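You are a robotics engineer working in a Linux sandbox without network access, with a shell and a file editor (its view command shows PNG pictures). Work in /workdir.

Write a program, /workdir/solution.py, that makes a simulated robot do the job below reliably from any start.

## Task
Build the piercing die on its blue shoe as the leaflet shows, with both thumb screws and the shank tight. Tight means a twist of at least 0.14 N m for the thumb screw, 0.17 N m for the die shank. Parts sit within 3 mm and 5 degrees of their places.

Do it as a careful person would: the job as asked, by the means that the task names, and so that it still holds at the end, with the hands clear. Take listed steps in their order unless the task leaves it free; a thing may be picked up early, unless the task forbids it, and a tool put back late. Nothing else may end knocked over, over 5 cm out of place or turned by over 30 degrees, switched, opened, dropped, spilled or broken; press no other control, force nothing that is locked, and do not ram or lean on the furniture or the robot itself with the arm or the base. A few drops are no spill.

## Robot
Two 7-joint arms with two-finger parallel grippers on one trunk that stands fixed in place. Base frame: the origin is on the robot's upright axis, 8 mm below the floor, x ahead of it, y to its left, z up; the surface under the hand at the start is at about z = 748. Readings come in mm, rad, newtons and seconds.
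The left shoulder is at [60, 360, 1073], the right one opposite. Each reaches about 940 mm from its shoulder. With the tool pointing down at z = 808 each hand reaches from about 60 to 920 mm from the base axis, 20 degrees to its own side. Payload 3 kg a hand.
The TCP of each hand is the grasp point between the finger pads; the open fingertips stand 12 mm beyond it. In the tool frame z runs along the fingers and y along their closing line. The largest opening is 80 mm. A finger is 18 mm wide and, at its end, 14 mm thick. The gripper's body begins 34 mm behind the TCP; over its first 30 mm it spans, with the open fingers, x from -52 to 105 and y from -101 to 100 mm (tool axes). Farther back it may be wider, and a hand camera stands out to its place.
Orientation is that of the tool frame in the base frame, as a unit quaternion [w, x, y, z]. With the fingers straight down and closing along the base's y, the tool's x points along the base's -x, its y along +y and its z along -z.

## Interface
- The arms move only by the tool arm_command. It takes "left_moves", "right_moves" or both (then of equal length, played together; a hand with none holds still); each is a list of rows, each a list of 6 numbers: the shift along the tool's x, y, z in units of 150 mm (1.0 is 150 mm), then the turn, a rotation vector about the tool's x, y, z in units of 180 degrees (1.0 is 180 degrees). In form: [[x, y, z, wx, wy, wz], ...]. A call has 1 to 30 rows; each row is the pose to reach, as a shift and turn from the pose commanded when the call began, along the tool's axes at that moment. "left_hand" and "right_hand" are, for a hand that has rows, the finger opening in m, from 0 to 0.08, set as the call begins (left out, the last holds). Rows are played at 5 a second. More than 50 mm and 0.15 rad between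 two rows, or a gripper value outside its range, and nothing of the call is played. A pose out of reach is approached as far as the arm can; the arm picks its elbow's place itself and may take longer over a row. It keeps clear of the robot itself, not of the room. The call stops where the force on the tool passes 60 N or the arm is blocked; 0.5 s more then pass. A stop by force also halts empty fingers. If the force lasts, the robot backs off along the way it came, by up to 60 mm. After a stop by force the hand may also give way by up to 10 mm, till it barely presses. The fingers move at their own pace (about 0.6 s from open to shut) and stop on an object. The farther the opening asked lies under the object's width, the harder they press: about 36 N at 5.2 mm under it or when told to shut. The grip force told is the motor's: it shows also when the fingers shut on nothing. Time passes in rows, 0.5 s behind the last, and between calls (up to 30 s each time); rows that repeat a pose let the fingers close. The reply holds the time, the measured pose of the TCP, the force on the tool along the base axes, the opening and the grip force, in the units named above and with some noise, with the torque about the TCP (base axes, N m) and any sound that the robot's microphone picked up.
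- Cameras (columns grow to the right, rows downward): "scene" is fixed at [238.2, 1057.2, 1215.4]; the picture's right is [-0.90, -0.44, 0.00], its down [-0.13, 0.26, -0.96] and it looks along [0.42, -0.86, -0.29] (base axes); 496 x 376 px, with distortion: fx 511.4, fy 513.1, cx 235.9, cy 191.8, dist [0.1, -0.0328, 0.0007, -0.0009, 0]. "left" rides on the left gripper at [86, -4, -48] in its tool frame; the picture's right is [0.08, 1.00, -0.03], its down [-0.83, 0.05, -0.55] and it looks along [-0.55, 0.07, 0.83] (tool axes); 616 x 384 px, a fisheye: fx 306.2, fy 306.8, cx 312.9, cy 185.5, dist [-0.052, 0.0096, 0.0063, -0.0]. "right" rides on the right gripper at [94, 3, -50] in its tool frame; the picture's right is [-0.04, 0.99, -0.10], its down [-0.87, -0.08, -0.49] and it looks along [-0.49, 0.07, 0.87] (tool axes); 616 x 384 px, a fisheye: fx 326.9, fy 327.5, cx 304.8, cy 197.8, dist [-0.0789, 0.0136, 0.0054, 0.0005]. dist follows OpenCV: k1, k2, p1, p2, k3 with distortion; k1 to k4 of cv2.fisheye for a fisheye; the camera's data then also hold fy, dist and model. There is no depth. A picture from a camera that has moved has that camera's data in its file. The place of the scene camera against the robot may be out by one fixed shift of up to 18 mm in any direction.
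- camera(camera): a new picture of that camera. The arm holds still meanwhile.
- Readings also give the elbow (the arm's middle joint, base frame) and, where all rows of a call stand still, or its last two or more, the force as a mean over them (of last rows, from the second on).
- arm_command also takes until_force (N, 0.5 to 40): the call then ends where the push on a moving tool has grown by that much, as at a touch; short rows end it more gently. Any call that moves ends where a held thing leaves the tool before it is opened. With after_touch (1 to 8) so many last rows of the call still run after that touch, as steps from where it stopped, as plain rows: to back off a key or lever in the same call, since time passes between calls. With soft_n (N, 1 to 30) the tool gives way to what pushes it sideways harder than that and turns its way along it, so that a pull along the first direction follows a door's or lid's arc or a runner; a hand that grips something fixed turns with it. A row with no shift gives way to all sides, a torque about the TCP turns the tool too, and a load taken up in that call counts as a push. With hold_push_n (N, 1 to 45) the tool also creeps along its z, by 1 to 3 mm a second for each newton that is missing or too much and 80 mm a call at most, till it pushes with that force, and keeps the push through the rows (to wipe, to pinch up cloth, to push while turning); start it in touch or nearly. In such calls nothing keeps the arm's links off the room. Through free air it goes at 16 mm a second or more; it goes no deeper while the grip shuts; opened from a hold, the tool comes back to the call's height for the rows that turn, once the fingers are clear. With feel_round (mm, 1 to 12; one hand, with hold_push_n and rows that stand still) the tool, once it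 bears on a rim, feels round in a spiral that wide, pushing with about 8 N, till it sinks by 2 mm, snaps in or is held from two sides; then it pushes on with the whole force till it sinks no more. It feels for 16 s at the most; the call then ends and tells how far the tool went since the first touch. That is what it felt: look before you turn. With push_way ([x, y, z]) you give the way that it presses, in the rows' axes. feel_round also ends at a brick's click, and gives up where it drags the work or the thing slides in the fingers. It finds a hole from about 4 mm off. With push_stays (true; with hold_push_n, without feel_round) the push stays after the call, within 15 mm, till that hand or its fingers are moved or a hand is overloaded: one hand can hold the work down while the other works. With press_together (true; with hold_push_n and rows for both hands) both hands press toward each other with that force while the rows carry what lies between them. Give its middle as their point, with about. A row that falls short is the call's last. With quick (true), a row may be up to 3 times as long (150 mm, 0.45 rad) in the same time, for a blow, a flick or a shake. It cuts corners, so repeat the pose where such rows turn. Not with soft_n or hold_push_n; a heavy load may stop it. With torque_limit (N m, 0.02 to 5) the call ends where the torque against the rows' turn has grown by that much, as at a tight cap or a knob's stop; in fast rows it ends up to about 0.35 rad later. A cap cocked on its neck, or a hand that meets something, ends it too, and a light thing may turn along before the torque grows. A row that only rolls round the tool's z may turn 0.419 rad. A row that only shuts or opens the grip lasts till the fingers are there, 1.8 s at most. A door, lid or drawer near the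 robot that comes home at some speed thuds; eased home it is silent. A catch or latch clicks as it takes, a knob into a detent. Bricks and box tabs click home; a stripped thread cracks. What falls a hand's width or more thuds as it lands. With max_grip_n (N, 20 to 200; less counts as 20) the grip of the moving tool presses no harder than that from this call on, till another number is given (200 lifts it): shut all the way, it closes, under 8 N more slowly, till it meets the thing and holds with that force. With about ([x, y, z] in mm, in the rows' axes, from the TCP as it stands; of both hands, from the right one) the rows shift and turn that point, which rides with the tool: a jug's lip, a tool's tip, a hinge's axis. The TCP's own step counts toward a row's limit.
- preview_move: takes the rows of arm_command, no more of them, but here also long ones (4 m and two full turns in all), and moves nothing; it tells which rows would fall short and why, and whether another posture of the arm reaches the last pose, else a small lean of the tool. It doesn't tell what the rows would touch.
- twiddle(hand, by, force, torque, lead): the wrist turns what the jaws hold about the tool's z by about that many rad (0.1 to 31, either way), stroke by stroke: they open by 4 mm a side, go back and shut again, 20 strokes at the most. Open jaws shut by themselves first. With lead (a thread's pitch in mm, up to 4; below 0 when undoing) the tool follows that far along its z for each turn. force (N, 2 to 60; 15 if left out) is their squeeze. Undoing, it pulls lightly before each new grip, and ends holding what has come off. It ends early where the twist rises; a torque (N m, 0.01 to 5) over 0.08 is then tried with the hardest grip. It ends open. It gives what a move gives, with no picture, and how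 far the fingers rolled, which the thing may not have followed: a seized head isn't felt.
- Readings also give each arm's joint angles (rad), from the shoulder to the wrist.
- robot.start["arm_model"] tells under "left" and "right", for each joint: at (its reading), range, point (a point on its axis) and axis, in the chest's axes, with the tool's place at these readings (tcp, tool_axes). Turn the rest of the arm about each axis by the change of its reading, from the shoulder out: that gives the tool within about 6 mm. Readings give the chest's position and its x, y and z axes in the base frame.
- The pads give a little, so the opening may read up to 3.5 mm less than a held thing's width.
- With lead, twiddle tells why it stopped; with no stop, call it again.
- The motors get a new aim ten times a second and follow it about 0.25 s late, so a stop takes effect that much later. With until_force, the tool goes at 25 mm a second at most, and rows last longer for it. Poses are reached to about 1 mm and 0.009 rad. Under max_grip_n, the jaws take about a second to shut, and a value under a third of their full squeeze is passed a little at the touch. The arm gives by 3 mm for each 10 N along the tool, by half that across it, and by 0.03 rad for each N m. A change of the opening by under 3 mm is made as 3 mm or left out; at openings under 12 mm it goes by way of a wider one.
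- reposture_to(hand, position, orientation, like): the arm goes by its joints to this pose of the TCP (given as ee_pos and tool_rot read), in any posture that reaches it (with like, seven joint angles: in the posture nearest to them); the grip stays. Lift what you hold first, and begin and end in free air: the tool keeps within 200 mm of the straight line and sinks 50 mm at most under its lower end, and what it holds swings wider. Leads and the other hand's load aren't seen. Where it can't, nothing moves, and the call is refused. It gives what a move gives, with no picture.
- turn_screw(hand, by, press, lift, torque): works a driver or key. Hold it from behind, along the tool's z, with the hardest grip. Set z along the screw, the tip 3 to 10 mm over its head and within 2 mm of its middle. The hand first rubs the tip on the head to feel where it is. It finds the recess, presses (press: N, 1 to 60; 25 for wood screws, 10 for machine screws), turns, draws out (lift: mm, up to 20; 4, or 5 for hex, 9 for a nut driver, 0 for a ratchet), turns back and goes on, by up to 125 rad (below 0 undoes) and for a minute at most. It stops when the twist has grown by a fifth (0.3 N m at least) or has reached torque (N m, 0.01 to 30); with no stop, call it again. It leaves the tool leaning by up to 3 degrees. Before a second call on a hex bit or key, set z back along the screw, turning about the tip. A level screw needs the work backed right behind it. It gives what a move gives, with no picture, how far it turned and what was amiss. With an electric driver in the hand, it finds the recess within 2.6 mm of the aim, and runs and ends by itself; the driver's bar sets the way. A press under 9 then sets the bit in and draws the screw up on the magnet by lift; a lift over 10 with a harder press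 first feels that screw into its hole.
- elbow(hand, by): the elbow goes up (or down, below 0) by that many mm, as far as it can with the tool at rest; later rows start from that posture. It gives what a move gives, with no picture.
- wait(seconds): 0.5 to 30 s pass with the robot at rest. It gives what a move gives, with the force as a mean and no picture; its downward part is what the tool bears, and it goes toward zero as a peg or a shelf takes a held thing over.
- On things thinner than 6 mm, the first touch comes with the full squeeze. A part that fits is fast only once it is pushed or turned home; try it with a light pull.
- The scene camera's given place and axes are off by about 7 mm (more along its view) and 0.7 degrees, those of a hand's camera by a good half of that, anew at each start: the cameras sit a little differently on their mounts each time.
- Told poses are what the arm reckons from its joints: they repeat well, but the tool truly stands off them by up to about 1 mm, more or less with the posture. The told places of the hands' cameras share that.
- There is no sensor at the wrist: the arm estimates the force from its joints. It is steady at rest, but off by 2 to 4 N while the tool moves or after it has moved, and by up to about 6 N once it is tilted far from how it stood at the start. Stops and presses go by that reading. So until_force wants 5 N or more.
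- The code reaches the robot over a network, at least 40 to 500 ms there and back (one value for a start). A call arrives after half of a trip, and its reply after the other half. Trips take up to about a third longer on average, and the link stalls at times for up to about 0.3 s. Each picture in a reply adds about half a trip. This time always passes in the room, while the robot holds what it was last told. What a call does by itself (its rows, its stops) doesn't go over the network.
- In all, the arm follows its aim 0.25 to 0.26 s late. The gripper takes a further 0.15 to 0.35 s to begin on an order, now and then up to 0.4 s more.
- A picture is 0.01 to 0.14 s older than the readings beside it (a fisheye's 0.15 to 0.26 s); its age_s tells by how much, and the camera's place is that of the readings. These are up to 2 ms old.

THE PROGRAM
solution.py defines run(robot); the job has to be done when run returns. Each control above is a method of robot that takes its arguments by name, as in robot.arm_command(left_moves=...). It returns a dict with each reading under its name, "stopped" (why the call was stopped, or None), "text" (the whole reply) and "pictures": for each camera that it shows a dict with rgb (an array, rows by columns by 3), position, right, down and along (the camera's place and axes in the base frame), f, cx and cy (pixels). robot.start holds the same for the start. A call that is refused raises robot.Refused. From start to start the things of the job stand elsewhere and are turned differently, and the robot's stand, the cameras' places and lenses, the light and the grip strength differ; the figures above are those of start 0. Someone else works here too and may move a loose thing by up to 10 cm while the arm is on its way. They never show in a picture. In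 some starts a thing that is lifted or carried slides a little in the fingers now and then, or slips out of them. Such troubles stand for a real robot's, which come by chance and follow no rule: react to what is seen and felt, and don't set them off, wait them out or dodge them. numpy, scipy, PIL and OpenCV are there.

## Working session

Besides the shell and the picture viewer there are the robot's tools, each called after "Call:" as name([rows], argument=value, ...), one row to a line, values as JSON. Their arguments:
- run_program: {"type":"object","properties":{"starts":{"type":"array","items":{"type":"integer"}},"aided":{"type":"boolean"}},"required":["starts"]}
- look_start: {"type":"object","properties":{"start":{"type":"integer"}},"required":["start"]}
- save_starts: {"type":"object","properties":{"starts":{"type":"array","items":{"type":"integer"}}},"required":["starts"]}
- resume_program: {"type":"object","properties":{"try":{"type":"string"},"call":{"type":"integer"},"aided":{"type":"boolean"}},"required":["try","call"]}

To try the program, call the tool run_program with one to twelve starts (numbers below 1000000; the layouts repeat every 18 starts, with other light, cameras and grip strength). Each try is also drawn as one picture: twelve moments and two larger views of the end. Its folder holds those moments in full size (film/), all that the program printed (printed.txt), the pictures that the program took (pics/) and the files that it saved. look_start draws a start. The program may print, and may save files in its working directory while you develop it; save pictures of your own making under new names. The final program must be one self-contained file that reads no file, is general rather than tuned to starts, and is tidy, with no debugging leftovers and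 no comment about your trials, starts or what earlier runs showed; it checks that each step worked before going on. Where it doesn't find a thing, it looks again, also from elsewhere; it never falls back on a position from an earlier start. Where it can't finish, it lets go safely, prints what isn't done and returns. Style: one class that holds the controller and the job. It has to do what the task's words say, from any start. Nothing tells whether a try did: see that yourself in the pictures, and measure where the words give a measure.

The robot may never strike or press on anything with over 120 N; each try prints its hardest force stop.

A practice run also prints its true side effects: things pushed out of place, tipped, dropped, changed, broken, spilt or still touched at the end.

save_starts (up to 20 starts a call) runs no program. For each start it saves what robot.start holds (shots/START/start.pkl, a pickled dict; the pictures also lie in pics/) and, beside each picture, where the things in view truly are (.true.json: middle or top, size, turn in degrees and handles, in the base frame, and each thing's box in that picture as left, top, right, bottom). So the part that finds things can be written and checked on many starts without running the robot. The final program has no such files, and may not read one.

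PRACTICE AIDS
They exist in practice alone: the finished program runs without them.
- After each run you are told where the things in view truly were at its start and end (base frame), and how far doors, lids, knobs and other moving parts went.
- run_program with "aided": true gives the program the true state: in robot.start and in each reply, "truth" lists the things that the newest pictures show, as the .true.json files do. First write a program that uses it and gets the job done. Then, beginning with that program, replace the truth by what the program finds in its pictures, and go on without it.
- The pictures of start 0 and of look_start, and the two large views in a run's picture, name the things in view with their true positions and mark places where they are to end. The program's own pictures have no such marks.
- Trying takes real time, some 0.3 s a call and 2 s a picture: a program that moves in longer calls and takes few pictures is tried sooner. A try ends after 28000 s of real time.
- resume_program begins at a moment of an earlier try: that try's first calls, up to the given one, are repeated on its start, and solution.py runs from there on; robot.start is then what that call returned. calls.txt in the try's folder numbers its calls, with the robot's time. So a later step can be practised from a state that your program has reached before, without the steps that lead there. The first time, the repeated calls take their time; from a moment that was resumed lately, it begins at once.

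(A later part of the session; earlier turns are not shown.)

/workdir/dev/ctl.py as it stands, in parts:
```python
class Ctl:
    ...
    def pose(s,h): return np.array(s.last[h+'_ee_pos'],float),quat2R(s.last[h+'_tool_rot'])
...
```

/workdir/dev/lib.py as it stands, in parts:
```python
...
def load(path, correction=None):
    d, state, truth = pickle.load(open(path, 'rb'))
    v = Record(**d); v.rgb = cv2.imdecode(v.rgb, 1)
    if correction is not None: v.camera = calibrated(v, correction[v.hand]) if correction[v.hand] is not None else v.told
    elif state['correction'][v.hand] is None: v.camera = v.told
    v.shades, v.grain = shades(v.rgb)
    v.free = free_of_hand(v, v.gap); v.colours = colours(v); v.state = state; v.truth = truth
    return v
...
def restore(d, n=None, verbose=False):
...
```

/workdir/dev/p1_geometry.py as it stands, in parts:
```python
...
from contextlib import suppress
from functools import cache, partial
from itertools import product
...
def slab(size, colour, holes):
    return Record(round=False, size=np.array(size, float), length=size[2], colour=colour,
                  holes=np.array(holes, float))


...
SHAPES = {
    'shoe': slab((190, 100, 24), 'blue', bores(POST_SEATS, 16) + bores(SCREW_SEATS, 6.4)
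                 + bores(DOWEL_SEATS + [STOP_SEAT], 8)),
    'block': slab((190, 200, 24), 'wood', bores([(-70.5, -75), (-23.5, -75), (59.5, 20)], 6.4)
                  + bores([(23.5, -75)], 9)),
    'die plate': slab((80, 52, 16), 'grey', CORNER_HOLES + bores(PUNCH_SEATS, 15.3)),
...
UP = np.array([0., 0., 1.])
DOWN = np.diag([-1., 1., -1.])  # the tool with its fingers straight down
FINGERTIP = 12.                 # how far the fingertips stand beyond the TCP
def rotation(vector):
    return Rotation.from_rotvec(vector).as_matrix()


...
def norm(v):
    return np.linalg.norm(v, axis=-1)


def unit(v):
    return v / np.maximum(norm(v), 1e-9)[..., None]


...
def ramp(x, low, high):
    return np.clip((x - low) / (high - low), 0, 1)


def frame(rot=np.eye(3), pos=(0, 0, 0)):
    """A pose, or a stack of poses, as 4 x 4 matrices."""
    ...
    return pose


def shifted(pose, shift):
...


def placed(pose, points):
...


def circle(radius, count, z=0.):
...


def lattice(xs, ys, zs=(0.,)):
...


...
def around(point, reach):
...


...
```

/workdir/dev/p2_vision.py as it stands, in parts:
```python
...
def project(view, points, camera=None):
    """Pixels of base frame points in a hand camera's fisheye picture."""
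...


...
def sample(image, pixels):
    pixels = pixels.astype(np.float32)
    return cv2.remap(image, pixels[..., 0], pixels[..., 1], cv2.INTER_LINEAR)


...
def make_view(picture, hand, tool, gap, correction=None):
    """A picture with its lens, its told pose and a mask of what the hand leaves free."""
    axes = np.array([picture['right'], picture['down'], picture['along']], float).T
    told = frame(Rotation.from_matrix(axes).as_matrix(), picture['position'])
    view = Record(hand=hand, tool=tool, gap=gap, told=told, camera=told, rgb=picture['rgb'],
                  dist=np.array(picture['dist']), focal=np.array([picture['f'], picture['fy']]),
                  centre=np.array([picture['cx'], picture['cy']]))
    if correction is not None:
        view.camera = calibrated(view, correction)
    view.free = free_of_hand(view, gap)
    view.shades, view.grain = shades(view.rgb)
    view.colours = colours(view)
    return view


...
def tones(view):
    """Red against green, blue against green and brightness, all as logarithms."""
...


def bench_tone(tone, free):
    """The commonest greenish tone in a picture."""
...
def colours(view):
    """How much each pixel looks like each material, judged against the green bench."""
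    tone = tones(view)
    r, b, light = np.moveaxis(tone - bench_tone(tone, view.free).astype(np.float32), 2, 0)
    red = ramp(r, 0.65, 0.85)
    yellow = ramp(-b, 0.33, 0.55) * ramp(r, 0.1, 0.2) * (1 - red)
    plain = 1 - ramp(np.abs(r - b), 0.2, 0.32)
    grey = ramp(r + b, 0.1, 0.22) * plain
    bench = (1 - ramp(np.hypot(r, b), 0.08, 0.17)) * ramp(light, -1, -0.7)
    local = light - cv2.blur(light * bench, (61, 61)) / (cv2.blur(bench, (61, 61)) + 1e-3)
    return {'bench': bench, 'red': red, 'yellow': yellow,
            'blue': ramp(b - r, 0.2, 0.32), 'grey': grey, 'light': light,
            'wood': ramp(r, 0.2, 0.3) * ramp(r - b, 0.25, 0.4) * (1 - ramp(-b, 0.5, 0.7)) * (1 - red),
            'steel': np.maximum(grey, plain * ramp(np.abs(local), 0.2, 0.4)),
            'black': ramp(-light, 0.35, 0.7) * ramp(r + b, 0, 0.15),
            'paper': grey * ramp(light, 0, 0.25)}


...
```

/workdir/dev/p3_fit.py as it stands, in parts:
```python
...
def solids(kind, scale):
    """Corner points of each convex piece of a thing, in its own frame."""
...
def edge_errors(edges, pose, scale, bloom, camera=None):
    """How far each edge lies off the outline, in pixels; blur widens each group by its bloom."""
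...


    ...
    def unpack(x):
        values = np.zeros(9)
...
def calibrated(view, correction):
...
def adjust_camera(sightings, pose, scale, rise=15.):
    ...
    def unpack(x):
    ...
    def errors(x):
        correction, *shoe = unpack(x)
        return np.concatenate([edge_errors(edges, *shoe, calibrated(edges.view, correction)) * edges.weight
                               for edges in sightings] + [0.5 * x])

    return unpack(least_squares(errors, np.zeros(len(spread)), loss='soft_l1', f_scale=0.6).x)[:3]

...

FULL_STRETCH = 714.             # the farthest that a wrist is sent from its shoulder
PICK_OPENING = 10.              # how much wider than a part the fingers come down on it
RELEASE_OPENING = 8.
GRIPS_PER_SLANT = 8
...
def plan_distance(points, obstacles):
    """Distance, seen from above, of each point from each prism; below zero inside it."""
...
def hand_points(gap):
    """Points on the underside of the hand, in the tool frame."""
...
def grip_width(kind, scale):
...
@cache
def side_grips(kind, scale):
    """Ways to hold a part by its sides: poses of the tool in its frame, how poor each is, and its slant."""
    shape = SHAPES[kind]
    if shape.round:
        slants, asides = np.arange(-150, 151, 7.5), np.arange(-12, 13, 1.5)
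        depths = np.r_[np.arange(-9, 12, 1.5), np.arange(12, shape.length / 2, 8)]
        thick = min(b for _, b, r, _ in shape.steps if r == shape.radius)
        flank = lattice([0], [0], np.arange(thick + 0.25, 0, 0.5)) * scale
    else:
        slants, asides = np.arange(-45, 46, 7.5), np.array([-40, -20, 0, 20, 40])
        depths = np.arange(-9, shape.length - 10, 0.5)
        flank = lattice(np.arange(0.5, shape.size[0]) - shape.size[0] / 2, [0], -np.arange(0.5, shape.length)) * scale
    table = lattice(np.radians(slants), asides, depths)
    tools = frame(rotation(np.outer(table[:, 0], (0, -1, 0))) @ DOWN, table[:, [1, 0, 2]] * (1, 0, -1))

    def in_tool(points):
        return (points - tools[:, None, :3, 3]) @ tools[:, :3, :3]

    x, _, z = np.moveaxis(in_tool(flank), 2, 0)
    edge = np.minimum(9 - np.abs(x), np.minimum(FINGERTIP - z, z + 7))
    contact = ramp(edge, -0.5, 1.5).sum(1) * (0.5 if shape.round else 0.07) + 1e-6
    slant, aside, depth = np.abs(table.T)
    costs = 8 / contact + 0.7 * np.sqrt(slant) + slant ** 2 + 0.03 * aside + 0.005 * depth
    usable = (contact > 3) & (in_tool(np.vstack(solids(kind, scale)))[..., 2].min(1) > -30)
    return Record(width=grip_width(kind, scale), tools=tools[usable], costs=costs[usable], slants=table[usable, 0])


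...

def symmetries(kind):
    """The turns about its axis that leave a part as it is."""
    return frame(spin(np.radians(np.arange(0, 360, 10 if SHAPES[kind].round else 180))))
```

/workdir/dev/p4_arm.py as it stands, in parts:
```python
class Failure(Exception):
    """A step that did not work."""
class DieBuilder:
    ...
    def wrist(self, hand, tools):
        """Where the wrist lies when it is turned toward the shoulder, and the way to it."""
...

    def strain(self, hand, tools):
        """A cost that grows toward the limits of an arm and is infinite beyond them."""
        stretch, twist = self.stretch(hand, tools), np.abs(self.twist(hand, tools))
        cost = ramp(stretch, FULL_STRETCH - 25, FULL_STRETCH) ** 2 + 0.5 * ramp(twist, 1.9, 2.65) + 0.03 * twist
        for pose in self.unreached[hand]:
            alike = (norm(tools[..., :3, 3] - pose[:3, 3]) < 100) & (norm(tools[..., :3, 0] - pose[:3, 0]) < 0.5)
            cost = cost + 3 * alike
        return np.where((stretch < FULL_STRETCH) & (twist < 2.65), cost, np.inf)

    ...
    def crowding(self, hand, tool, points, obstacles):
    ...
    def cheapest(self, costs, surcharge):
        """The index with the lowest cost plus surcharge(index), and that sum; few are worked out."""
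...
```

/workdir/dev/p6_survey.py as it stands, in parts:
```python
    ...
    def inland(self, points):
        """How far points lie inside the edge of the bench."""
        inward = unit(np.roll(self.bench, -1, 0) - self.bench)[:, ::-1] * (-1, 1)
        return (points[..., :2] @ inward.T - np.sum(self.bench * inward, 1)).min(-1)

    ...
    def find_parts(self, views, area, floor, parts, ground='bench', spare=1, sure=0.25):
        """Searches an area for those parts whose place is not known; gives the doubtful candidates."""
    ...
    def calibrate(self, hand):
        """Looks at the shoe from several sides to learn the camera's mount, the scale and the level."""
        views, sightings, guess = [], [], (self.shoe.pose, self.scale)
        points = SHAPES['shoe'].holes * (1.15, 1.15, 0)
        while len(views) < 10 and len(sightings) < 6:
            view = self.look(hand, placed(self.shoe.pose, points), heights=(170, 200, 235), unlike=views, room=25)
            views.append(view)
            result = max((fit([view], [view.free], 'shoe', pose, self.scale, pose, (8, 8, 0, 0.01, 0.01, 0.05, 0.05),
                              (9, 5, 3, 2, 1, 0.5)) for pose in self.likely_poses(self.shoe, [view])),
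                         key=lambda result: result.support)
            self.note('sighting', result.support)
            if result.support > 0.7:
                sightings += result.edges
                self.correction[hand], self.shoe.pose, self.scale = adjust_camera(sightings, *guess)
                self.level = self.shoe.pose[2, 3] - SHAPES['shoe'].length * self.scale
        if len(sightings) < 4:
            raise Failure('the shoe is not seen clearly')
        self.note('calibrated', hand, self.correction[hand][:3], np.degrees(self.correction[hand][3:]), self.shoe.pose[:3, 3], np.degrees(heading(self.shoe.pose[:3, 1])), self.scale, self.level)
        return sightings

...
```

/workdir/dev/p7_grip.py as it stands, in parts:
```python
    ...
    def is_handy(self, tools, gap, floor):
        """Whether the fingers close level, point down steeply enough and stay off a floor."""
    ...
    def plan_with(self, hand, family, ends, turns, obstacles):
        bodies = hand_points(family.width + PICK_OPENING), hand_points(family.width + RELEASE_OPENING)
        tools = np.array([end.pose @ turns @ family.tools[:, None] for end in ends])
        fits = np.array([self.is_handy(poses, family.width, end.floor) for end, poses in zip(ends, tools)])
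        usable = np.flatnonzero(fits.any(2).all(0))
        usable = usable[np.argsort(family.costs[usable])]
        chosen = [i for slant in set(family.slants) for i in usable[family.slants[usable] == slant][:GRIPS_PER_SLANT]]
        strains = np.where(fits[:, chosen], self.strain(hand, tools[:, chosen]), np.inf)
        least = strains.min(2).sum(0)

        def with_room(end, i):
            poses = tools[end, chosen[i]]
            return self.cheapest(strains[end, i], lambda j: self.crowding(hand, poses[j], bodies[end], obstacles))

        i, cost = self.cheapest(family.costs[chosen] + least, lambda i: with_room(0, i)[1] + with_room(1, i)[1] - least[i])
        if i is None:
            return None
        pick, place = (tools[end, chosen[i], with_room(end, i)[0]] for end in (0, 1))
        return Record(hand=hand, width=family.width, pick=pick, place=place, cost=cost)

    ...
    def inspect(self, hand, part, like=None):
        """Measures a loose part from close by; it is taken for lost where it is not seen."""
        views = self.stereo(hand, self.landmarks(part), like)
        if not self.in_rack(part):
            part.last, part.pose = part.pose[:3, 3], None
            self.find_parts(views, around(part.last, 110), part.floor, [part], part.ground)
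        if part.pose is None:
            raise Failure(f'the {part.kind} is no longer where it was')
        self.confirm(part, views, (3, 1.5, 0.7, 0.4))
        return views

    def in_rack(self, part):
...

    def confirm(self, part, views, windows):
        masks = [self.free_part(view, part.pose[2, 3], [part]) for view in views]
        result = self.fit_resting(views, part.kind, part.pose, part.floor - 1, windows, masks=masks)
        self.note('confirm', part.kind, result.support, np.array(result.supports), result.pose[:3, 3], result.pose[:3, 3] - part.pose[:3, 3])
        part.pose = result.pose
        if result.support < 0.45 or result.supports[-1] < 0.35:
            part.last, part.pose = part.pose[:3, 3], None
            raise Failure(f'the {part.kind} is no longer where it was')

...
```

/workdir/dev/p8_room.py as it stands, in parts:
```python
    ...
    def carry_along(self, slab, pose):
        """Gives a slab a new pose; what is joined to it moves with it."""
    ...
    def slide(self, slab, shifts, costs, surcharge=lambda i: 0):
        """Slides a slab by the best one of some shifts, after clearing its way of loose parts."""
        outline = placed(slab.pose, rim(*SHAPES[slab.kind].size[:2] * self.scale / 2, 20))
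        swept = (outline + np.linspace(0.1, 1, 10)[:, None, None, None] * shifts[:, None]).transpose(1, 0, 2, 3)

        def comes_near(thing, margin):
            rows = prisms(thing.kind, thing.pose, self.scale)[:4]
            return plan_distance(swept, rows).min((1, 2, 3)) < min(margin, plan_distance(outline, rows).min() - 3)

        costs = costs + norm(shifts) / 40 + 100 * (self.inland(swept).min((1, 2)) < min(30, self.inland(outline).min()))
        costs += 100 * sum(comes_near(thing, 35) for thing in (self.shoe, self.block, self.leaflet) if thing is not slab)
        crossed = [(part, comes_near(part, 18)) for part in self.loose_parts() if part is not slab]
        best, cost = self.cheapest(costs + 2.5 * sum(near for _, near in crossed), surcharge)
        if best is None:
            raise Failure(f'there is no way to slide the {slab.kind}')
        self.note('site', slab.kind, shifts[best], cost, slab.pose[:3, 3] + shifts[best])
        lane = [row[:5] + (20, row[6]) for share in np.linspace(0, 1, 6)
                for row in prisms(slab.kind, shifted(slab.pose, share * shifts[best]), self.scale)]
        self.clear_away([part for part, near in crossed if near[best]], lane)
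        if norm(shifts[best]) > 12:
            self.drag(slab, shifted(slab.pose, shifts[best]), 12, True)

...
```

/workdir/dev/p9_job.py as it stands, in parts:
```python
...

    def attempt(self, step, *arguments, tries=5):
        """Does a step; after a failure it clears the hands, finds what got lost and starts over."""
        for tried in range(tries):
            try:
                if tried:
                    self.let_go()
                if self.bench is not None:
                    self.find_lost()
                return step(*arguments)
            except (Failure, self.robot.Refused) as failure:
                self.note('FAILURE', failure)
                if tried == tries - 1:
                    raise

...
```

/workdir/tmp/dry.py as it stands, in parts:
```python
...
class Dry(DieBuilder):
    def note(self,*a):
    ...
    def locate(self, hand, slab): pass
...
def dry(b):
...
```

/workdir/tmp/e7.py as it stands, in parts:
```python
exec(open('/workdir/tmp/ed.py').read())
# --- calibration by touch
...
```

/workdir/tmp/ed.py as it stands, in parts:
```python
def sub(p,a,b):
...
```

View /workdir/tmp/a.png

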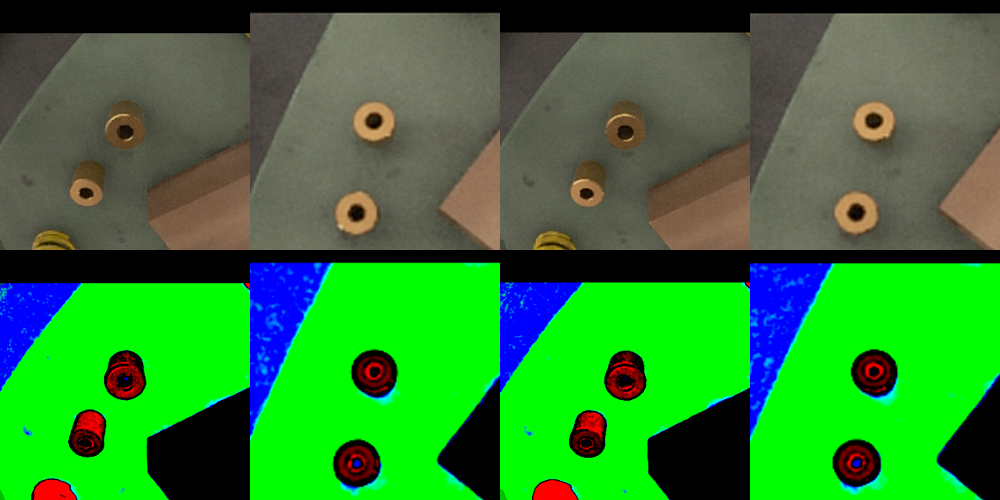

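```bash
cd /workdir; cat > tmp/t21.py <<'E'
exec(open('/workdir/dev/lib.py').read())
for d in sorted(glob.glob('runs/012_*')+glob.glob('runs/02[01]_*')):
    fs=sorted(glob.glob(d+'/v/*.pkl'))
    try: b=restore(d)
    except Exception as e: continue
    out={}
    for f in fs[:20]:
        v=load(f,b.correction); t=tones(v); t=t-bench_tone(t,v.free).astype('f4')
        for p in b.things:
            if p.pose is None: continue
            if p.kind=='button' and p.pose[2,2]>0.9: pts=circle(5,10)
            elif p.kind=='block': pts=lattice((-50,0,50),(55,70,85))
            else: continue
            px=project(v,placed(p.pose,pts))[None]
            if sample(v.free,px).min()>0.9 and norm(v.camera[:3,3]-p.pose[:3,3])<380: out.setdefault((v.hand,p.kind),[]).append(np.median(sample(t,px)[0],0)[:2]*(1,-1))
    print(d[-12:],*[f"{k[0][0]}{k[1][:3]} r{np.median(np.array(x)[:,0]):.2f} b{np.percentile(np.array(x)[:,1],20):.2f}/{np.median(np.array(x)[:,1]):.2f}" for k,x in sorted(out.items())])
E
python tmp/t21.py
```

```text
012_start180 lblo r0.48 b0.04/0.05 lbut r0.40 b0.33/0.40 rblo r0.51 b0.11/0.11 rbut r0.45 b0.44/0.57
012_start181 lblo r0.35 b0.34/0.37 lbut r0.41 b0.60/0.66 rblo r0.37 b0.29/0.36 rbut r0.37 b0.42/0.49
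012_start182 lblo r0.46 b0.05/0.06 lbut r0.46 b0.47/0.77 rblo r0.44 b0.03/0.04 rbut r0.43 b0.52/0.55
012_start183 lblo r0.36 b0.21/0.22 lbut r0.42 b0.45/0.57 rblo r0.40 b0.33/0.33 rbut r0.41 b0.59/0.61
012_start185 lblo r0.41 b0.17/0.18 lbut r0.40 b0.67/0.77 rblo r0.39 b0.14/0.14 rbut r0.37 b0.47/0.64
012_start186 lblo r0.42 b0.36/0.37 lbut r0.34 b0.51/0.62 rblo r0.44 b0.31/0.31 rbut r0.40 b0.67/0.71
012_start187 lblo r0.36 b0.18/0.19 lbut r0.36 b0.42/0.50 rblo r0.35 b0.11/0.12 rbut r0.34 b0.35/0.36
012_start188 lblo r0.49 b0.19/0.20 lbut r0.43 b0.55/0.63 rblo r0.48 b0.15/0.16 rbut r0.46 b0.55/0.60
012_start189 lblo r0.32 b0.30/0.31 lbut r0.30 b0.60/0.75 rblo r0.31 b0.27/0.27 rbut r0.29 b0.53/0.63
020_start180 lblo r0.48 b0.03/0.03 lbut r0.46 b0.44/0.47 rblo r0.51 b0.15/0.15 rbut r0.38 b0.45/0.47
020_start182 lblo r0.47 b0.06/0.06 lbut r0.47 b0.75/0.79 rblo r0.45 b0.03/0.03 rbut r0.45 b0.53/0.54
020_start183 lblo r0.36 b0.23/0.25 lbut r0.43 b0.47/0.54 rbut r0.40 b0.62/0.67
020_start186 lblo r0.42 b0.34/0.35 lbut r0.33 b0.49/0.58 rbut r0.39 b0.60/0.65
020_start187 lblo r0.37 b0.18/0.18 lbut r0.34 b0.43/0.44 rblo r0.34 b0.11/0.11 rbut r0.32 b0.30/0.34
020_start190 lbut r0.32 b0.42/0.49 rblo r0.45 b0.50/0.50 rbut r0.39 b0.39/0.50
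020_start192 lblo r0.33 b0.26/0.26 rblo r0.35 b0.21/0.23
020_start193 lblo r0.49 b0.25/0.25 lbut r0.37 b0.36/0.45 rbut r0.36 b0.58/0.60
020_start194 lblo r0.59 b0.13/0.13 lbut r0.39 b0.33/0.61 rblo r0.62 b0.01/0.01 rbut r0.42 b0.11/0.52
020_start195 lblo r0.33 b0.12/0.13 lbut r0.35 b0.27/0.43 rblo r0.34 b0.14/0.14 rbut r0.39 b0.39/0.45
020_start196 lblo r0.34 b0.19/0.20 lbut r0.34 b0.31/0.35 rblo r0.46 b0.19/0.19 rbut r0.45 b0.39/0.40
020_start197 lblo r0.39 b0.11/0.11 lbut r0.38 b0.27/0.30 rblo r0.37 b0.15/0.15 rbut r0.32 b1.04/1.04
021_start180 lblo r0.48 b0.04/0.05 lbut r0.43 b0.40/0.42 rblo r0.51 b0.12/0.14 rbut r0.40 b0.42/0.48
021_start183 lblo r0.37 b0.22/0.22 lbut r0.43 b0.47/0.56 rbut r0.40 b0.58/0.62
021_start187 lblo r0.36 b0.19/0.19 lbut r0.32 b0.37/0.39 rblo r0.35 b0.12/0.12 rbut r0.34 b0.26/0.33
021_start190 lblo r0.35 b0.42/0.42 lbut r0.33 b0.43/0.46 rblo r0.43 b0.46/0.46 rbut r0.41 b0.41/0.50
021_start192 lblo r0.33 b0.23/0.26 lbut r0.29 b0.45/0.51 rblo r0.36 b0.27/0.27 rbut r0.31 b0.35/0.47
021_start193 lbut r0.36 b0.34/0.47 rbut r0.33 b0.40/0.47
021_start195 lblo r0.33 b0.13/0.14 lbut r0.37 b0.30/0.41 rblo r0.35 b0.15/0.16 rbut r0.37 b0.37/0.39
021_start197 lblo r0.38 b0.11/0.11 lbut r0.38 b0.25/0.30 rblo r0.37 b0.16/0.16 rbut r0.29 b0.22/0.25
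```

```bash
cd /workdir; python - <<'E'
exec(open('/workdir/tmp/ed.py').read())
sub('p2',"yellow = ramp(-b, 0.33, 0.55) * ramp(r, 0.1, 0.2) * (1 - red)","yellow = ramp(-b, 0.1, 0.28) * ramp(r - b, 0.35, 0.55) * ramp(r, 0.1, 0.2) * (1 - red)")
sub('p3','''        return np.concatenate([edge_errors(edges, *shoe, calibrated(edges.view, correction)) * edges.weight
                               for edges in sightings] + [0.5 * x])

    return unpack(least_squares(errors, np.zeros(len(spread)), loss='soft_l1', f_scale=0.6).x)[:3]''','''        error = np.concatenate([edge_errors(edges, *shoe, calibrated(edges.view, correction)) * edges.weight
                                for edges in sightings])
        return np.r_[error / np.sqrt(0.5 + np.hypot(0.5, error / 1.2)), 0.5 * x]

    return unpack(least_squares(errors, np.zeros(len(spread))).x)[:3]''')
sub('p7','''        if not self.in_rack(part):
            part.last, part.pose = part.pose[:3, 3], None
            self.find_parts(views, around(part.last, 110), part.floor, [part], part.ground)
        if part.pose is None:
            raise Failure(f'the {part.kind} is no longer where it was')
        self.confirm(part, views, (3, 1.5, 0.7, 0.4))
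        return views''','''        expected, least = part.pose, 0.45
        if not self.in_rack(part):
            part.pose = None
            self.find_parts(views, around(expected[:3, 3], 110), part.floor, [part], part.ground)
        if part.pose is None:
            part.pose, least = expected, 0.65
        self.confirm(part, views, (3, 1.5, 0.7, 0.4), least)
        return views''')
sub('p7',"def confirm(self, part, views, windows):","def confirm(self, part, views, windows, least=0.45):")
sub('p7',"if result.support < 0.45 or result","if result.support < least or result")
E
(python tmp/t11.py runs/021_* runs/020_start194 runs/020_start196 runs/020_start182 > tmp/o1.txt 2>&1 &); python tmp/t11.py runs/012_* runs/020_start186 runs/019_* 2>&1 | cut -c1-300; sleep 20; cut -c1-300 tmp/o1.txt
```

```text
012_start180 10 low [] BAD [('screw', (97, array([734.,  14., 758.]))), ('shank', (999, array([899., 135., 760.])))] [('screw', 0.17, 36), ('shank', 0.14, 999), ('shank', 0.11, 999)] 392
012_start181 9 low [] BAD [('screw', (240, array([ 521., -487.,  741.]))), ('shank', (999, array([584., -99., 742.])))] [('screw', 0.24, 34), ('shank', 0.14, 999), ('shank', 0.11, 999)] 400
012_start182 10 low [] BAD [('screw', (128, array([521., 293., 752.]))), ('shank', (999, array([593., 216., 753.])))] [('shank', 0.13, 999), ('screw', 0.11, 149), ('shank', 0.11, 999)] 431
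012_start183 10 low [] BAD [('stripper', (6, array([ 484., -423.,  760.])))] [('stripper', 0.19, 35), ('stripper', 0.01, 226), ('stripper', 0.0, 218)] 470
012_start185 10 low [] BAD [('screw', (135, array([704., 226., 751.]))), ('shank', (999, array([657.,  95., 752.])))] [('screw', 0.2, 38), ('screw', 0.15, 25), ('screw', 0.13, 21)] 520
012_start186 10 low [] BAD [('screw', (241, array([607., 194., 755.]))), ('spring', None), ('shank', (999, array([512., 437., 757.])))] [('screw', 0.29, 314), ('spring', 0.25, 20), ('spring', 0.21, 20)] 520
012_start187 10 low [] BAD [('screw', (330, array([896., 232., 743.]))), ('shank', (999, array([ 760., -149.,  745.])))] [('shank', 0.18, 999), ('shank', 0.17, 999), ('screw', 0.14, 36)] 520
012_start188 10 low [] BAD [('shank', (999, array([645., 414., 754.])))] [('shank', 0.11, 999), ('shank', 0.09, 999), ('shank', 0.08, 999)] 520
012_start189 10 low [] BAD [('screw', (131, array([609., 168., 753.]))), ('shank', (999, array([795., 404., 754.])))] [('shank', 0.21, 999), ('shank', 0.2, 999), ('shank', 0.17, 999)] 520
020_start186 10 low [] BAD [('screw', (240, array([608., 194., 755.]))), ('shank', (999, array([513., 436., 757.])))] [('screw', 0.18, 401), ('screw', 0.15, 257), ('shank', 0.09, 999)] 520
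019_start181 9 low [] BAD [('shank', (999, array([583., -99., 743.])))] [('shank', 0.23, 999), ('shank', 0.23, 999), ('shank', 0.14, 999)] 520
019_start188 10 low [] BAD [('shank', (999, array([646., 413., 753.])))] [('shank', 0.27, 999), ('shank', 0.25, 999), ('shank', 0.11, 999)] 520
019_start190 10 low [] BAD [('shank', (999, array([ 880., -213.,  758.])))] [('shank', 0.33, 999), ('shank', 0.1, 999), ('shank', 0.08, 999)] 520
019_start191 10 low [('button', 0.44)] BAD [('screw', (200, array([593.,  61., 753.]))), ('shank', (999, array([668., -60., 755.])))] [('shank', 0.16, 999), ('shank', 0.14, 999), ('screw', 0.12, 13)] 520
021_start180 10 low [] BAD [('screw', (98, array([734.,  13., 759.]))), ('shank', (999, array([898., 134., 761.])))] [('shank', 0.26, 999), ('shank', 0.2, 999), ('screw', 0.16, 35)] 392
021_start183 9 low [] BAD [('shank', (999, array([736.,  20., 762.])))] [('shank', 0.27, 999), ('shank', 0.15, 999), ('shank', 0.13, 999)] 402
021_start187 9 low [] BAD [('screw', None), ('shank', (999, array([ 760., -151.,  745.])))] [('shank', 0.2, 999), ('shank', 0.18, 999), ('screw', 0.17, 18)] 431
021_start190 10 low [] BAD [('screw', (172, array([663., 124., 756.]))), ('shank', None)] [('shank', 0.33, 999), ('screw', 0.23, 22), ('screw', 0.15, 156)] 432
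021_start192 9 low [] BAD [('screw', (175, array([630., 149., 746.]))), ('shank', (999, array([622., 229., 747.])))] [('screw', 0.16, 168), ('shank', 0.16, 999), ('screw', 0.12, 22)] 466
021_start193 9 low [('shank', 0.39)] BAD [('shank', (999, array([ 865., -179.,  759.])))] [('shank', 0.25, 999), ('shank', 0.21, 999), ('shank', 0.17, 999)] 466
021_start195 9 low [('spring', 0.41)] BAD [('screw', (442, array([642.,  56., 755.]))), ('shank', (999, array([657., 137., 756.])))] [('shank', 0.16, 999), ('screw', 0.12, 16), ('screw', 0.12, 435)] 466
021_start197 10 low [] BAD [('screw', (138, array([669., -24., 755.]))), ('shank', None)] [('shank', 0.26, 999), ('shank', 0.2, 999), ('screw', 0.19, 301)] 512
020_start194 10 low [] BAD [('shank', (999, array([689.,  22., 757.])))] [('shank', 0.25, 999), ('shank', 0.12, 999), ('shank', 0.09, 999)] 512
020_start196 10 low [('spring', 0.42), ('screw', 0.45)] BAD [('screw', (168, array([831., 216., 757.]))), ('shank', (999, array([731., -13., 758.])))] [('shank', 0.27, 999), ('screw', 0.17, 24), ('screw', 0.17, 290)] 512
020_start182 10 low [] BAD [('screw', (125, array([522., 291., 752.]))), ('shank', (999, array([593., 215., 753.])))] [('screw', 0.16, 148), ('screw', 0.14, 227), ('screw', 0.12, 142)] 512
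```

```bash
cd /workdir; python - <<'E'
exec(open('/workdir/tmp/ed.py').read())
sub('p2','''    pixels = pixels.astype(np.float32)
    return cv2.remap(image, pixels[..., 0], pixels[..., 1], cv2.INTER_LINEAR)''','''    image, pixels = np.asarray(image, np.float32), np.asarray(pixels, np.float32)
    return cv2.remap(image, pixels[..., 0], pixels[..., 1], cv2.INTER_LINEAR)''')
sub('p2',"    view.colours = colours(view)\n","    view.colours = {material: np.float16(likeness) for material, likeness in colours(view).items()}\n")
sub('p6','''        return (points[..., :2] @ inward.T - np.sum(self.bench * inward, 1)).min(-1)''',
'''        return reduce(np.minimum, ((points[..., :2] - corner) @ way for corner, way in zip(self.bench, inward)))''')
sub('p1',"from functools import cache, partial","from functools import cache, partial, reduce")
sub('p6','''            self.note('sighting', result.support)
''','''            self.note('sighting', result.support)
            view.colours = view.shades = None       # only its pose and edges are needed from here on
''')
old=open('dev/p3_fit.py').read()
i=old.index('@cache\ndef side_grips'); j=old.index('def symmetries')
new='''def side_grips(kind, scale, slant):
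    """Ways to hold a part by its sides at a slant: poses of the tool in its frame and how poor each is."""
    shape = SHAPES[kind]
    if shape.round:
        asides, depths = np.arange(-12, 13, 1.5), np.r_[np.arange(-9, 12, 1.5), np.arange(12, shape.length / 2, 8)]
        thick = min(b for _, b, r, _ in shape.steps if r == shape.radius)
        flank = lattice([0], [0], np.arange(thick + 0.25, 0, 0.5)) * scale
    else:
        asides, depths = np.array([-40, -20, 0, 20, 40]), np.arange(-9, shape.length - 10, 0.5)
        flank = lattice(np.arange(0.5, shape.size[0]) - shape.size[0] / 2, [0], -np.arange(0.5, shape.length)) * scale
    rot, places = rotation([0, -slant, 0]) @ DOWN, lattice(asides, [0], -depths)
    x, _, z = np.moveaxis((flank - places[:, None]) @ rot, 2, 0)
    edge = np.minimum(9 - np.abs(x), np.minimum(FINGERTIP - z, z + 7))
    contact = ramp(edge, -0.5, 1.5).sum(1) * (0.5 if shape.round else 0.07) + 1e-6
    costs = 8 / contact + 0.7 * np.sqrt(abs(slant)) + slant ** 2 + np.abs(places) @ (0.03, 0, 0.005)
    off_palm = (np.vstack(solids(kind, scale)) @ rot[:, 2]).min() - places @ rot[:, 2] > -30
    best = [i for i in np.argsort(costs) if contact[i] > 3 and off_palm[i]]
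    return frame(rot, places[best]), costs[best]


def end_grips(length):
    """The same for holding a lying round part by its two ends."""
    axis = np.array([(0, 0, 3), (0, 0, 6), (0, 0, 9.5), (3, 0, 6), (-3, 0, 6), (5, 0, 8), (-5, 0, 8)])
    return frame(rotation([np.pi / 2, 0, 0]), -length / 2 * UP) @ frame(pos=-axis), 1.3 + 0.05 * norm(axis)


@cache
def grips(kind, scale):
    """A part's grips: for each width that it can be held by, groups of like ones."""
    shape = SHAPES[kind]
    slants = np.radians(np.arange(-150, 151, 7.5) if shape.round else np.arange(-45, 46, 7.5))
    families = [Record(width=grip_width(kind, scale), groups=[side_grips(kind, scale, slant) for slant in slants])]
    if shape.round and shape.length < 60:
        families.append(Record(width=shape.length * scale, groups=[end_grips(shape.length * scale)]))
    return families


'''
open('dev/p3_fit.py','w').write(old[:i]+new+old[j:])
sub('p7','''        bodies = hand_points(family.width + PICK_OPENING), hand_points(family.width + RELEASE_OPENING)
        tools = np.array([end.pose @ turns @ family.tools[:, None] for end in ends])
        fits = np.array([self.is_handy(poses, family.width, end.floor) for end, poses in zip(ends, tools)])
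        usable = np.flatnonzero(fits.any(2).all(0))
        usable = usable[np.argsort(family.costs[usable])]
        chosen = [i for slant in set(family.slants) for i in usable[family.slants[usable] == slant][:GRIPS_PER_SLANT]]
        strains = np.where(fits[:, chosen], self.strain(hand, tools[:, chosen]), np.inf)
        least = strains.min(2).sum(0)

        def with_room(end, i):
            poses = tools[end, chosen[i]]
            return self.cheapest(strains[end, i], lambda j: self.crowding(hand, poses[j], bodies[end], obstacles))

        i, cost = self.cheapest(family.costs[chosen] + least, lambda i: with_room(0, i)[1] + with_room(1, i)[1] - least[i])
        if i is None:
            return None
        pick, place = (tools[end, chosen[i], with_room(end, i)[0]] for end in (0, 1))
''','''        def best_of(group):
            """The few best grips of a group that are handy at both ends, by end and turn of the part."""
            tools = np.stack([end.pose @ turns @ group[0][:, None] for end in ends], 1)
            handy = self.is_handy(tools, family.width, np.array([[end.floor] for end in ends]))
            best = np.flatnonzero(handy.any(2).all(1))[:GRIPS_PER_SLANT]
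            return tools[best], handy[best], group[1][best]

        def with_room(end, i):
            return self.cheapest(strains[i, end], lambda j: self.crowding(hand, tools[i, end, j], bodies[end], obstacles))

        bodies = hand_points(family.width + PICK_OPENING), hand_points(family.width + RELEASE_OPENING)
        tools, handy, costs = map(np.concatenate, zip(*map(best_of, family.groups)))
        strains = np.where(handy, self.strain(hand, tools), np.inf)
        least = strains.min(2).sum(1)
        i, cost = self.cheapest(costs + least, lambda i: with_room(0, i)[1] + with_room(1, i)[1] - least[i])
        if i is None:
            return None
        pick, place = (tools[i, end, with_room(end, i)[0]] for end in (0, 1))
''')
E
sed -i 's/v.colours = colours(v);/v.colours = {k: np.float16(x) for k, x in colours(v).items()};/' dev/lib.py
python tmp/mem.py | grep -v grips; cat tmp/dry.py; grep -ah "plan " runs/0[12]*/log.txt | wc -l
```

```text
import [102, 51, 50]
restore kept 18 peak 32 [136, 74, 55] 0.1
views kept 74 peak 87 [212, 156, 55] 0.3
{'bench': 'float16', 'red': 'float16', 'yellow': 'float16', 'blue': 'float16', 'grey': 'float16', 'light': 'float16', 'wood': 'float16', 'steel': 'float16', 'black': 'float16', 'paper': 'float16'}
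viewpoint kept 0 peak 12 [216, 159, 57] 0.2
viewpoint kept 0 peak 20 [228, 156, 57] 0.1
touch kept 0 peak 2 [228, 156, 57] 0.2
stopover die plate kept 0 peak 3 [231, 161, 57] 1.1
stopover button kept 1 peak 8 [231, 161, 57] 8.3
stopover stripper kept 0 peak 3 [231, 161, 57] 1.8
stopover screw kept 2 peak 11 [231, 161, 57] 7.4
shoe kept 0 peak 88 [300, 156, 57] 0.5
likely kept 0 peak 5 [300, 156, 59] 0.2
find kept 0 peak 70 [300, 188, 60] 19.4
fix kept 0 peak 31 [300, 188, 61] 4.5
exec(open('/workdir/dev/lib.py').read())
import time, copy
class Dry(DieBuilder):
    def note(self,*a):
        if VERBOSE: print('   ',*a)
    def stereo(self, hand, points, like=None, heights=(100, 125, 155, 190)):
        if LOOK: self.viewpoint(hand, points, heights=heights, like=like)
        return []
    def inspect(self, hand, part, like=None): return self.stereo(hand, self.landmarks(part), like)
    def pick(self, part, goal, plan):
        self.inspect(plan.hand, part, plan.pick)
        part.width=plan.width; part.grip=np.linalg.inv(plan.pick)@part.pose; self.held[plan.hand]=part
        if plan.cost>4.5: self.ev.append(f'{part.kind}:{plan.cost:.1f}')
    def set_down(self, hand, spot):
        part=self.held[hand]; self.place_pose(hand,spot); part.pose,part.floor=spot.pose,spot.floor; self.held[hand]=None
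        self.ev.append('r-'+part.kind+('(end)' if part.width>grip_width(part.kind,self.scale)+.1 else ''))
    def view_slab(self,hand,slab,like): self.stereo(hand,placed(slab.pose, SHAPES[slab.kind].holes * (1.1, 1.1, 0)),like,(110, 140, 175, 210, 250))
    def insert(self, hand, seat, views):
        part=self.held[hand]; self.place_pose(hand,self.goal_of(seat)); part.seat,seat.part,part.pose=seat,part,self.seat_pose(seat); self.held[hand]=None; seat.proud=seat.short
    def press_home(self, seat): self.upright_pose(self.seat_pose(seat)[:3,3]+15*UP,0)
    def tighten(self, seat):
        hand,tool=self.upright_pose(seat.part.pose[:3,3]+4*UP,32)
        c=min(self.clearance(hand,frame(attitude(a),tool[:3,3]),hand_points(32),self.obstacles()) for a in np.arange(0,6.3,.2))
        if c<3: self.ev.append(f'SWEEP {c:.0f}')
    def locate(self, hand, slab): pass
    def rub(self,slab,way):
        hand,step=DieBuilder.rub(self,slab,way); self.carry_along(slab,shifted(slab.pose,step*.93)); self.ev.append('rub-'+slab.kind); return hand,step
    def shove(self,slab,axis,*a):
        hand,step=DieBuilder.shove(self,slab,axis,*a); self.carry_along(slab,shifted(slab.pose,step)); self.ev.append(f's{axis}'); return hand,step
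    def press(self,*a): pass
    def reach(self,hand,goal): pass
    def set_gap(self,*a): pass
    def lower(self,*a): return False
    def shift(self,*a,**k): pass
    def withdraw(self,*a): pass
    def move(self,*a,**k): pass
    def find_lost(self): pass
    def let_go(self): self.held={h:None for h in HANDS}
def scatter(b,rng):
    parts=[p for p in b.parts if p.kind not in('post','dowel','punch')]
    for p in parts: p.pose=None
    rng.shuffle(parts); parts.sort(key=lambda p:SHAPES[p.kind].round)
    for p in parts:
        for _ in range(5000):
            x,y=rng.uniform(480,910),b.shoe.pose[1,3]+rng.uniform(-380,450)
            pose=resting_pose(p.kind,np.pi/2*(p.kind in TIGHT),b.scale,x,y,b.level,rng.uniform(0,7))
            pts=placed(pose,np.vstack(solids(p.kind,b.scale)))
            if b.inland(pts).min()>20 and plan_distance(pts,b.obstacles()).min()>12 and plan_distance(pts,prisms('leaflet',b.leaflet.pose,1)).min()>20 and min(norm(b.shoulder[h][:2]-(x,y)) for h in HANDS)<870: break
        p.pose,p.floor=pose,b.level
def dry(b):
    vars(b).pop("note",0); b.__class__=Dry; b.ev=[]; b.unreached={h:[] for h in HANDS}; b.robot=Record(Refused=KeyError); home=b.shoe.pose
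    def att(step,*a):
        for i in range(3):
            try: return step(*a)
            except Failure as f:
                b.let_go()
                if i==2 or 'still' not in str(f): raise
    try:
        att(b.bring_shoe_near)
        for seat in b.seats: att(b.complete,seat)
        att(b.drag,b.shoe,home,22,False)
    except Failure as f: b.ev.append('FAIL '+str(f)); return False
    return True
DIRS=sorted(glob.glob('/workdir/runs/012_*'))+['/workdir/runs/019_start190','/workdir/runs/019_start191']
VERBOSE=os.environ.get('V'); LOOK=True
if __name__=='__main__':
  for a in sys.argv[1:]:
    t=time.time()
    if a.isdigit():
        a=int(a); b=restore(DIRS[a%len(DIRS)])
        if a>=len(DIRS): scatter(b,np.random.default_rng(a))
    else: b=restore(a); a=a[-3:]
    if b.lost_parts(): continue
    before=draw_map(b,z=.6)
    if not dry(b): cv2.imwrite(f'/workdir/tmp/dry_{a}.png',np.hstack([before,draw_map(b,z=.6)]))
    print(a,round(time.time()-t),*b.ev,flush=True)
276
```

```bash
cd /workdir; sed -n 512p runs/021_start183/trace.txt | cut -c1-600; cat > tmp/t22.py <<'E'
exec(open('/workdir/dev/lib.py').read())
rows=[]
for d in glob.glob('runs/02[01]_*'):
    try: b=restore(d)
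    except Exception: continue
    for f in sorted(glob.glob(d+'/v/*.pkl')):
        try: v,st,T=pickle.load(open(f,'rb'))
        except Exception: continue
        h=v['hand']; t=v['tool']; q=st['reading'][h+'_joint angles']
        arm=b.wrist(h,t)[0]-b.shoulder[h]; s=norm(arm)
        g=np.arccos(np.clip((s*s+393**2-327**2)/(2*s*393),-1,1)); e=np.arcsin(arm[2]/s)
        out=unit(arm*(1,1,0)); pitch=np.arctan2(t[2,2],t[:3,2]@out)
        rows.append((np.degrees(g+pitch-e),s,*q))
rows=np.array(rows); rows=rows[np.argsort(-rows[:,0])]
print(rows[:40:2]); print(rows[-5:])
s=pickle.load(open(glob.glob('shots/*/start.pkl')[0],'rb')); print(s['arm_model']['left']['range'],s['arm_model']['right']['range'])
E
python tmp/t22.py
```

```text
512 preview_move {'right_moves': 6}  right hand would fall short: row 4, 5, 6 (row 4: joint 6 at its end (1 is at the shoulder); short by 9.0 mm and 0.017 rad; another posture of the arm reaches the last pose)
[[ 26.74 446.49  -0.33   0.59  -0.01   2.    -2.72   0.28  -0.29]
 [ 22.97 383.24   1.73   1.06  -1.17   2.27   2.38   0.45  -1.36]
 [ 21.91 485.18   0.33   0.66   0.06   1.9   -2.36   0.38  -0.57]
 [ 21.06 481.44   1.11   0.86  -0.73   2.15  -0.07  -0.54   0.71]
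 [ 17.8  506.84  -0.2    0.91   0.73   2.05   0.06  -0.47  -0.76]
 [ 14.39 536.25   1.19   1.01  -0.83   1.92  -0.24  -0.4    1.03]
 [ 11.77 468.02   0.98   0.68  -0.47   1.96  -1.91   0.21  -0.58]
 [ 10.   367.66  -0.33   0.43   0.47   2.38  -1.87   0.77  -0.59]
 [  9.58 337.67   0.57   0.43  -0.51   2.32  -2.15   0.04  -0.5 ]
 [  9.39 281.31   0.03   0.18  -0.29   2.51  -2.13   0.1   -0.76]
 [  6.46 525.42   0.87   0.77  -0.33   1.96   0.34  -0.3    0.11]
 [  5.7  519.53   1.01   0.84  -0.68   2.    -0.2   -0.26   0.85]
 [  5.5  372.13   0.89   0.49  -0.5    2.24  -1.94   0.01  -0.72]
 [  4.56 480.75   1.15   0.7   -0.9    2.04  -0.95  -0.3    1.44]
 [  4.18 281.    -0.14   0.12  -0.16   2.59  -1.82   0.18  -0.96]
 [  2.92 295.44  -2.31  -0.53   2.19   2.77   0.25  -0.2   -2.25]
 [  1.45 391.34   0.62   0.45  -0.14   2.26  -1.68   0.19  -0.99]
 [  1.16 399.39   2.08  -0.67  -2.2    2.26  -1.84   0.53  -1.45]
 [  0.26 460.85   0.31   0.63  -0.12   2.    -1.61   0.01  -1.38]
 [ -0.22 308.99   0.19   0.15   0.11   2.54  -1.65   0.25  -1.08]]
[[-101.43  682.83    1.1     1.03   -0.79    1.1     0.25    1.55   -0.95]
 [-101.5   685.89   -0.15    1.1     0.56    1.07   -0.36    1.6     0.34]
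 [-103.56  697.73    0.49    0.98    0.18    0.94   -0.51    1.63   -0.7 ]
 [-106.83  691.69    0.29    0.93   -0.17    1.01    0.38    1.68    0.46]
 [-107.94  699.34    0.41    1.03    0.02    0.94   -0.15    1.68   -0.24]]
[[-2.86234, 2.86234], [-1.72788, 1.72788], [-2.86234, 2.86234], [0.10472, 3.03687], [-2.86234, 2.86234], [-0.57596, 3.12414], [-3.64774, 2.07694]] [[-2.86234, 2.86234], [-1.72788, 1.72788], [-2.86234, 2.86234], [0.10472, 3.03687], [-2.86234, 2.86234], [-0.57596, 3.12414], [-3.64774, 2.07694]]
```

```bash
cd /workdir; grep -c "def bend" dev/p4*.py; python - <<'E'
exec(open('/workdir/tmp/ed.py').read())
sub('p4','''    def strain(self, hand, tools):
        """A cost that grows toward the limits of an arm and is infinite beyond them."""
        stretch, twist = self.stretch(hand, tools), np.abs(self.twist(hand, tools))
        cost = ramp(stretch, FULL_STRETCH - 25, FULL_STRETCH) ** 2 + 0.5 * ramp(twist, 1.9, 2.65) + 0.03 * twist
''','''    def bend(self, hand, tools):
        """How far the hand is bent up from the line of the forearm."""
        arm = self.wrist(hand, tools)[0] - self.shoulder[hand]
        at_wrist = np.arccos(np.minimum((norm(arm) ** 2 + FOREARM ** 2 - UPPER_ARM ** 2) / (2 * norm(arm) * FOREARM), 1))
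        pitch = np.arctan2(tools[..., 2, 2], np.sum(tools[..., :3, 2] * unit(arm * (1, 1, 0)), -1))
        return at_wrist + pitch - np.arcsin(unit(arm)[..., 2])

    def strain(self, hand, tools):
        """A cost that grows toward the limits of an arm and is infinite beyond them."""
        stretch, twist, bend = self.stretch(hand, tools), np.abs(self.twist(hand, tools)), self.bend(hand, tools)
        cost = (ramp(stretch, FULL_STRETCH - 25, FULL_STRETCH) ** 2 + ramp(bend, 0.15, 0.33)
                + 0.5 * ramp(twist, 1.9, 2.65) + 0.03 * twist)
''')
sub('p4',"np.where((stretch < FULL_STRETCH) & (twist < 2.65), cost, np.inf)","np.where((stretch < FULL_STRETCH) & (twist < 2.65) & (bend < 0.33), cost, np.inf)")
sub('p3',"FULL_STRETCH = 714. ","UPPER_ARM, FOREARM = 327., 393.\nFULL_STRETCH = 714. ")
sub('p8','''            return plan_distance(swept, rows).min((1, 2, 3)) < min(margin, plan_distance(outline, rows).min() - 3)
''','''            nearest = np.min([plan_distance(stage, rows).min((1, 2)) for stage in swept], 0)
            return nearest < min(margin, plan_distance(outline, rows).min() - 3)
''')
sub('p8',"        swept = (outline + np.linspace(0.1, 1, 10)[:, None, None, None] * shifts[:, None]).transpose(1, 0, 2, 3)","        swept = [outline + share * shifts[:, None] for share in np.linspace(0.1, 1, 10)]")
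sub('p8',"self.inland(swept).min((1, 2))","self.inland(swept[-1]).min(1)")
sub('p9',"def attempt(self, step, *arguments, tries=5):","def attempt(self, step, *arguments, tries=8):")
s=open('tmp/dry.py').read()
s=s.replace("    def locate(self, hand, slab): pass\n","    def locate(self, hand, slab): self.carry_along(slab,shifted(slab.pose,vars(self).pop('pend',0)))\n")
s=s.replace("self.carry_along(slab,shifted(slab.pose,step*.93));","self.pend=step*.93;").replace("self.carry_along(slab,shifted(slab.pose,step)); self.ev","self.pend=step; self.ev")
s=s.replace("+['/workdir/runs/019_start190','/workdir/runs/019_start191']","+['/workdir/runs/'+x for x in ('019_start190','019_start191','021_start192','021_start193','020_start194','021_start195','020_start196','021_start197')]")
open('tmp/dry.py','w').write(s)
E
ls runs | tr '\n' ' '; (python tmp/dry.py 0 1 2 3 4 5 6 7 8 > tmp/o1.txt 2>&1 &) ; python tmp/dry.py 9 10 11 12 13 14 15 16; sleep 30; cat tmp/o1.txt
```

```text
0
002_start1 003_start0 004_start0 004_start1 004_start2 005_start2 007_start2 008_start2 009_start2 011_start4 012_start180 012_start181 012_start182 012_start183 012_start185 012_start186 012_start187 012_start188 012_start189 013_start188 013_start189 014_start181 015_start181 016_start181 017_start181 018_start181 018_start184 018_start188 018_start190 019_start181 019_start188 019_start190 019_start191 020_start180 020_start182 020_start183 020_start186 020_start187 020_start190 020_start192 020_start193 020_start194 020_start195 020_start196 020_start197 021_start180 021_start183 021_start187 021_start190 021_start192 021_start193 021_start195 021_start197 9 43 r-spring r-button r-screw(end) rub-shoe rub-shoe r-screw(end) shank:5.8 r-shank s1 s1
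10 38 r-die plate r-shank screw:5.4 r-screw rub-shoe rub-shoe r-screw(end) r-shank(end) s1 s1
11 42 r-spring r-spring rub-die plate r-spring r-die plate r-button rub-shoe rub-shoe r-screw(end) s1 s1
12 52 r-stop pin r-screw(end) r-screw(end) r-stripper rub-shoe rub-shoe r-button r-screw(end) r-shank s1 s1 s1
13 26 r-shank(end) rub-shoe r-screw(end) r-shank(end) s1
14 30 r-shank(end) r-screw(end) rub-shoe rub-shoe r-screw(end) r-shank(end) s1 s1
15 44 r-shank(end) r-screw(end) r-stripper rub-shoe rub-shoe r-button rub-die plate r-screw(end) rub-top plate r-shank(end) s1 s1
16 41 r-screw(end) r-screw(end) rub-shoe rub-shoe r-screw(end) r-screw(end) FAIL no hand gets at the shank
0 42 r-spring r-stop pin r-screw(end) r-screw(end) rub-shoe rub-shoe top plate:6.2 r-top plate shank:7.3 r-shank s0 s1 s1
1 16 r-screw(end)
2 29 r-die plate rub-shoe rub-shoe r-screw(end) rub-punch plate r-shank(end) s1 s1
3 43 r-spring r-spring r-button r-die plate r-screw(end) rub-shoe rub-shoe rub-shoe r-screw(end) s0 s1 s1 s1
4 42 r-button r-button r-top plate rub-shoe rub-shoe r-screw(end) r-shank s0 s1 s1
5 30 r-die plate rub-shoe rub-shoe r-screw(end) r-screw(end) r-punch plate s1 s1
6 40 r-stripper rub-shoe rub-shoe r-post r-post r-screw(end) r-post r-shank(end) s0 s0 s1
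7 34 r-punch plate rub-shoe rub-shoe r-screw(end) r-screw(end) r-shank(end) s0 s0
8 27 r-spring r-button rub-shoe rub-shoe FAIL no hand gets at the shank
```

```bash
cd /workdir; python -c "
import cv2,numpy as np
cv2.imwrite('tmp/a.png',np.vstack([cv2.imread('tmp/dry_8.png'),cv2.imread('tmp/dry_16.png')]))"
```

```text
(no output)
```

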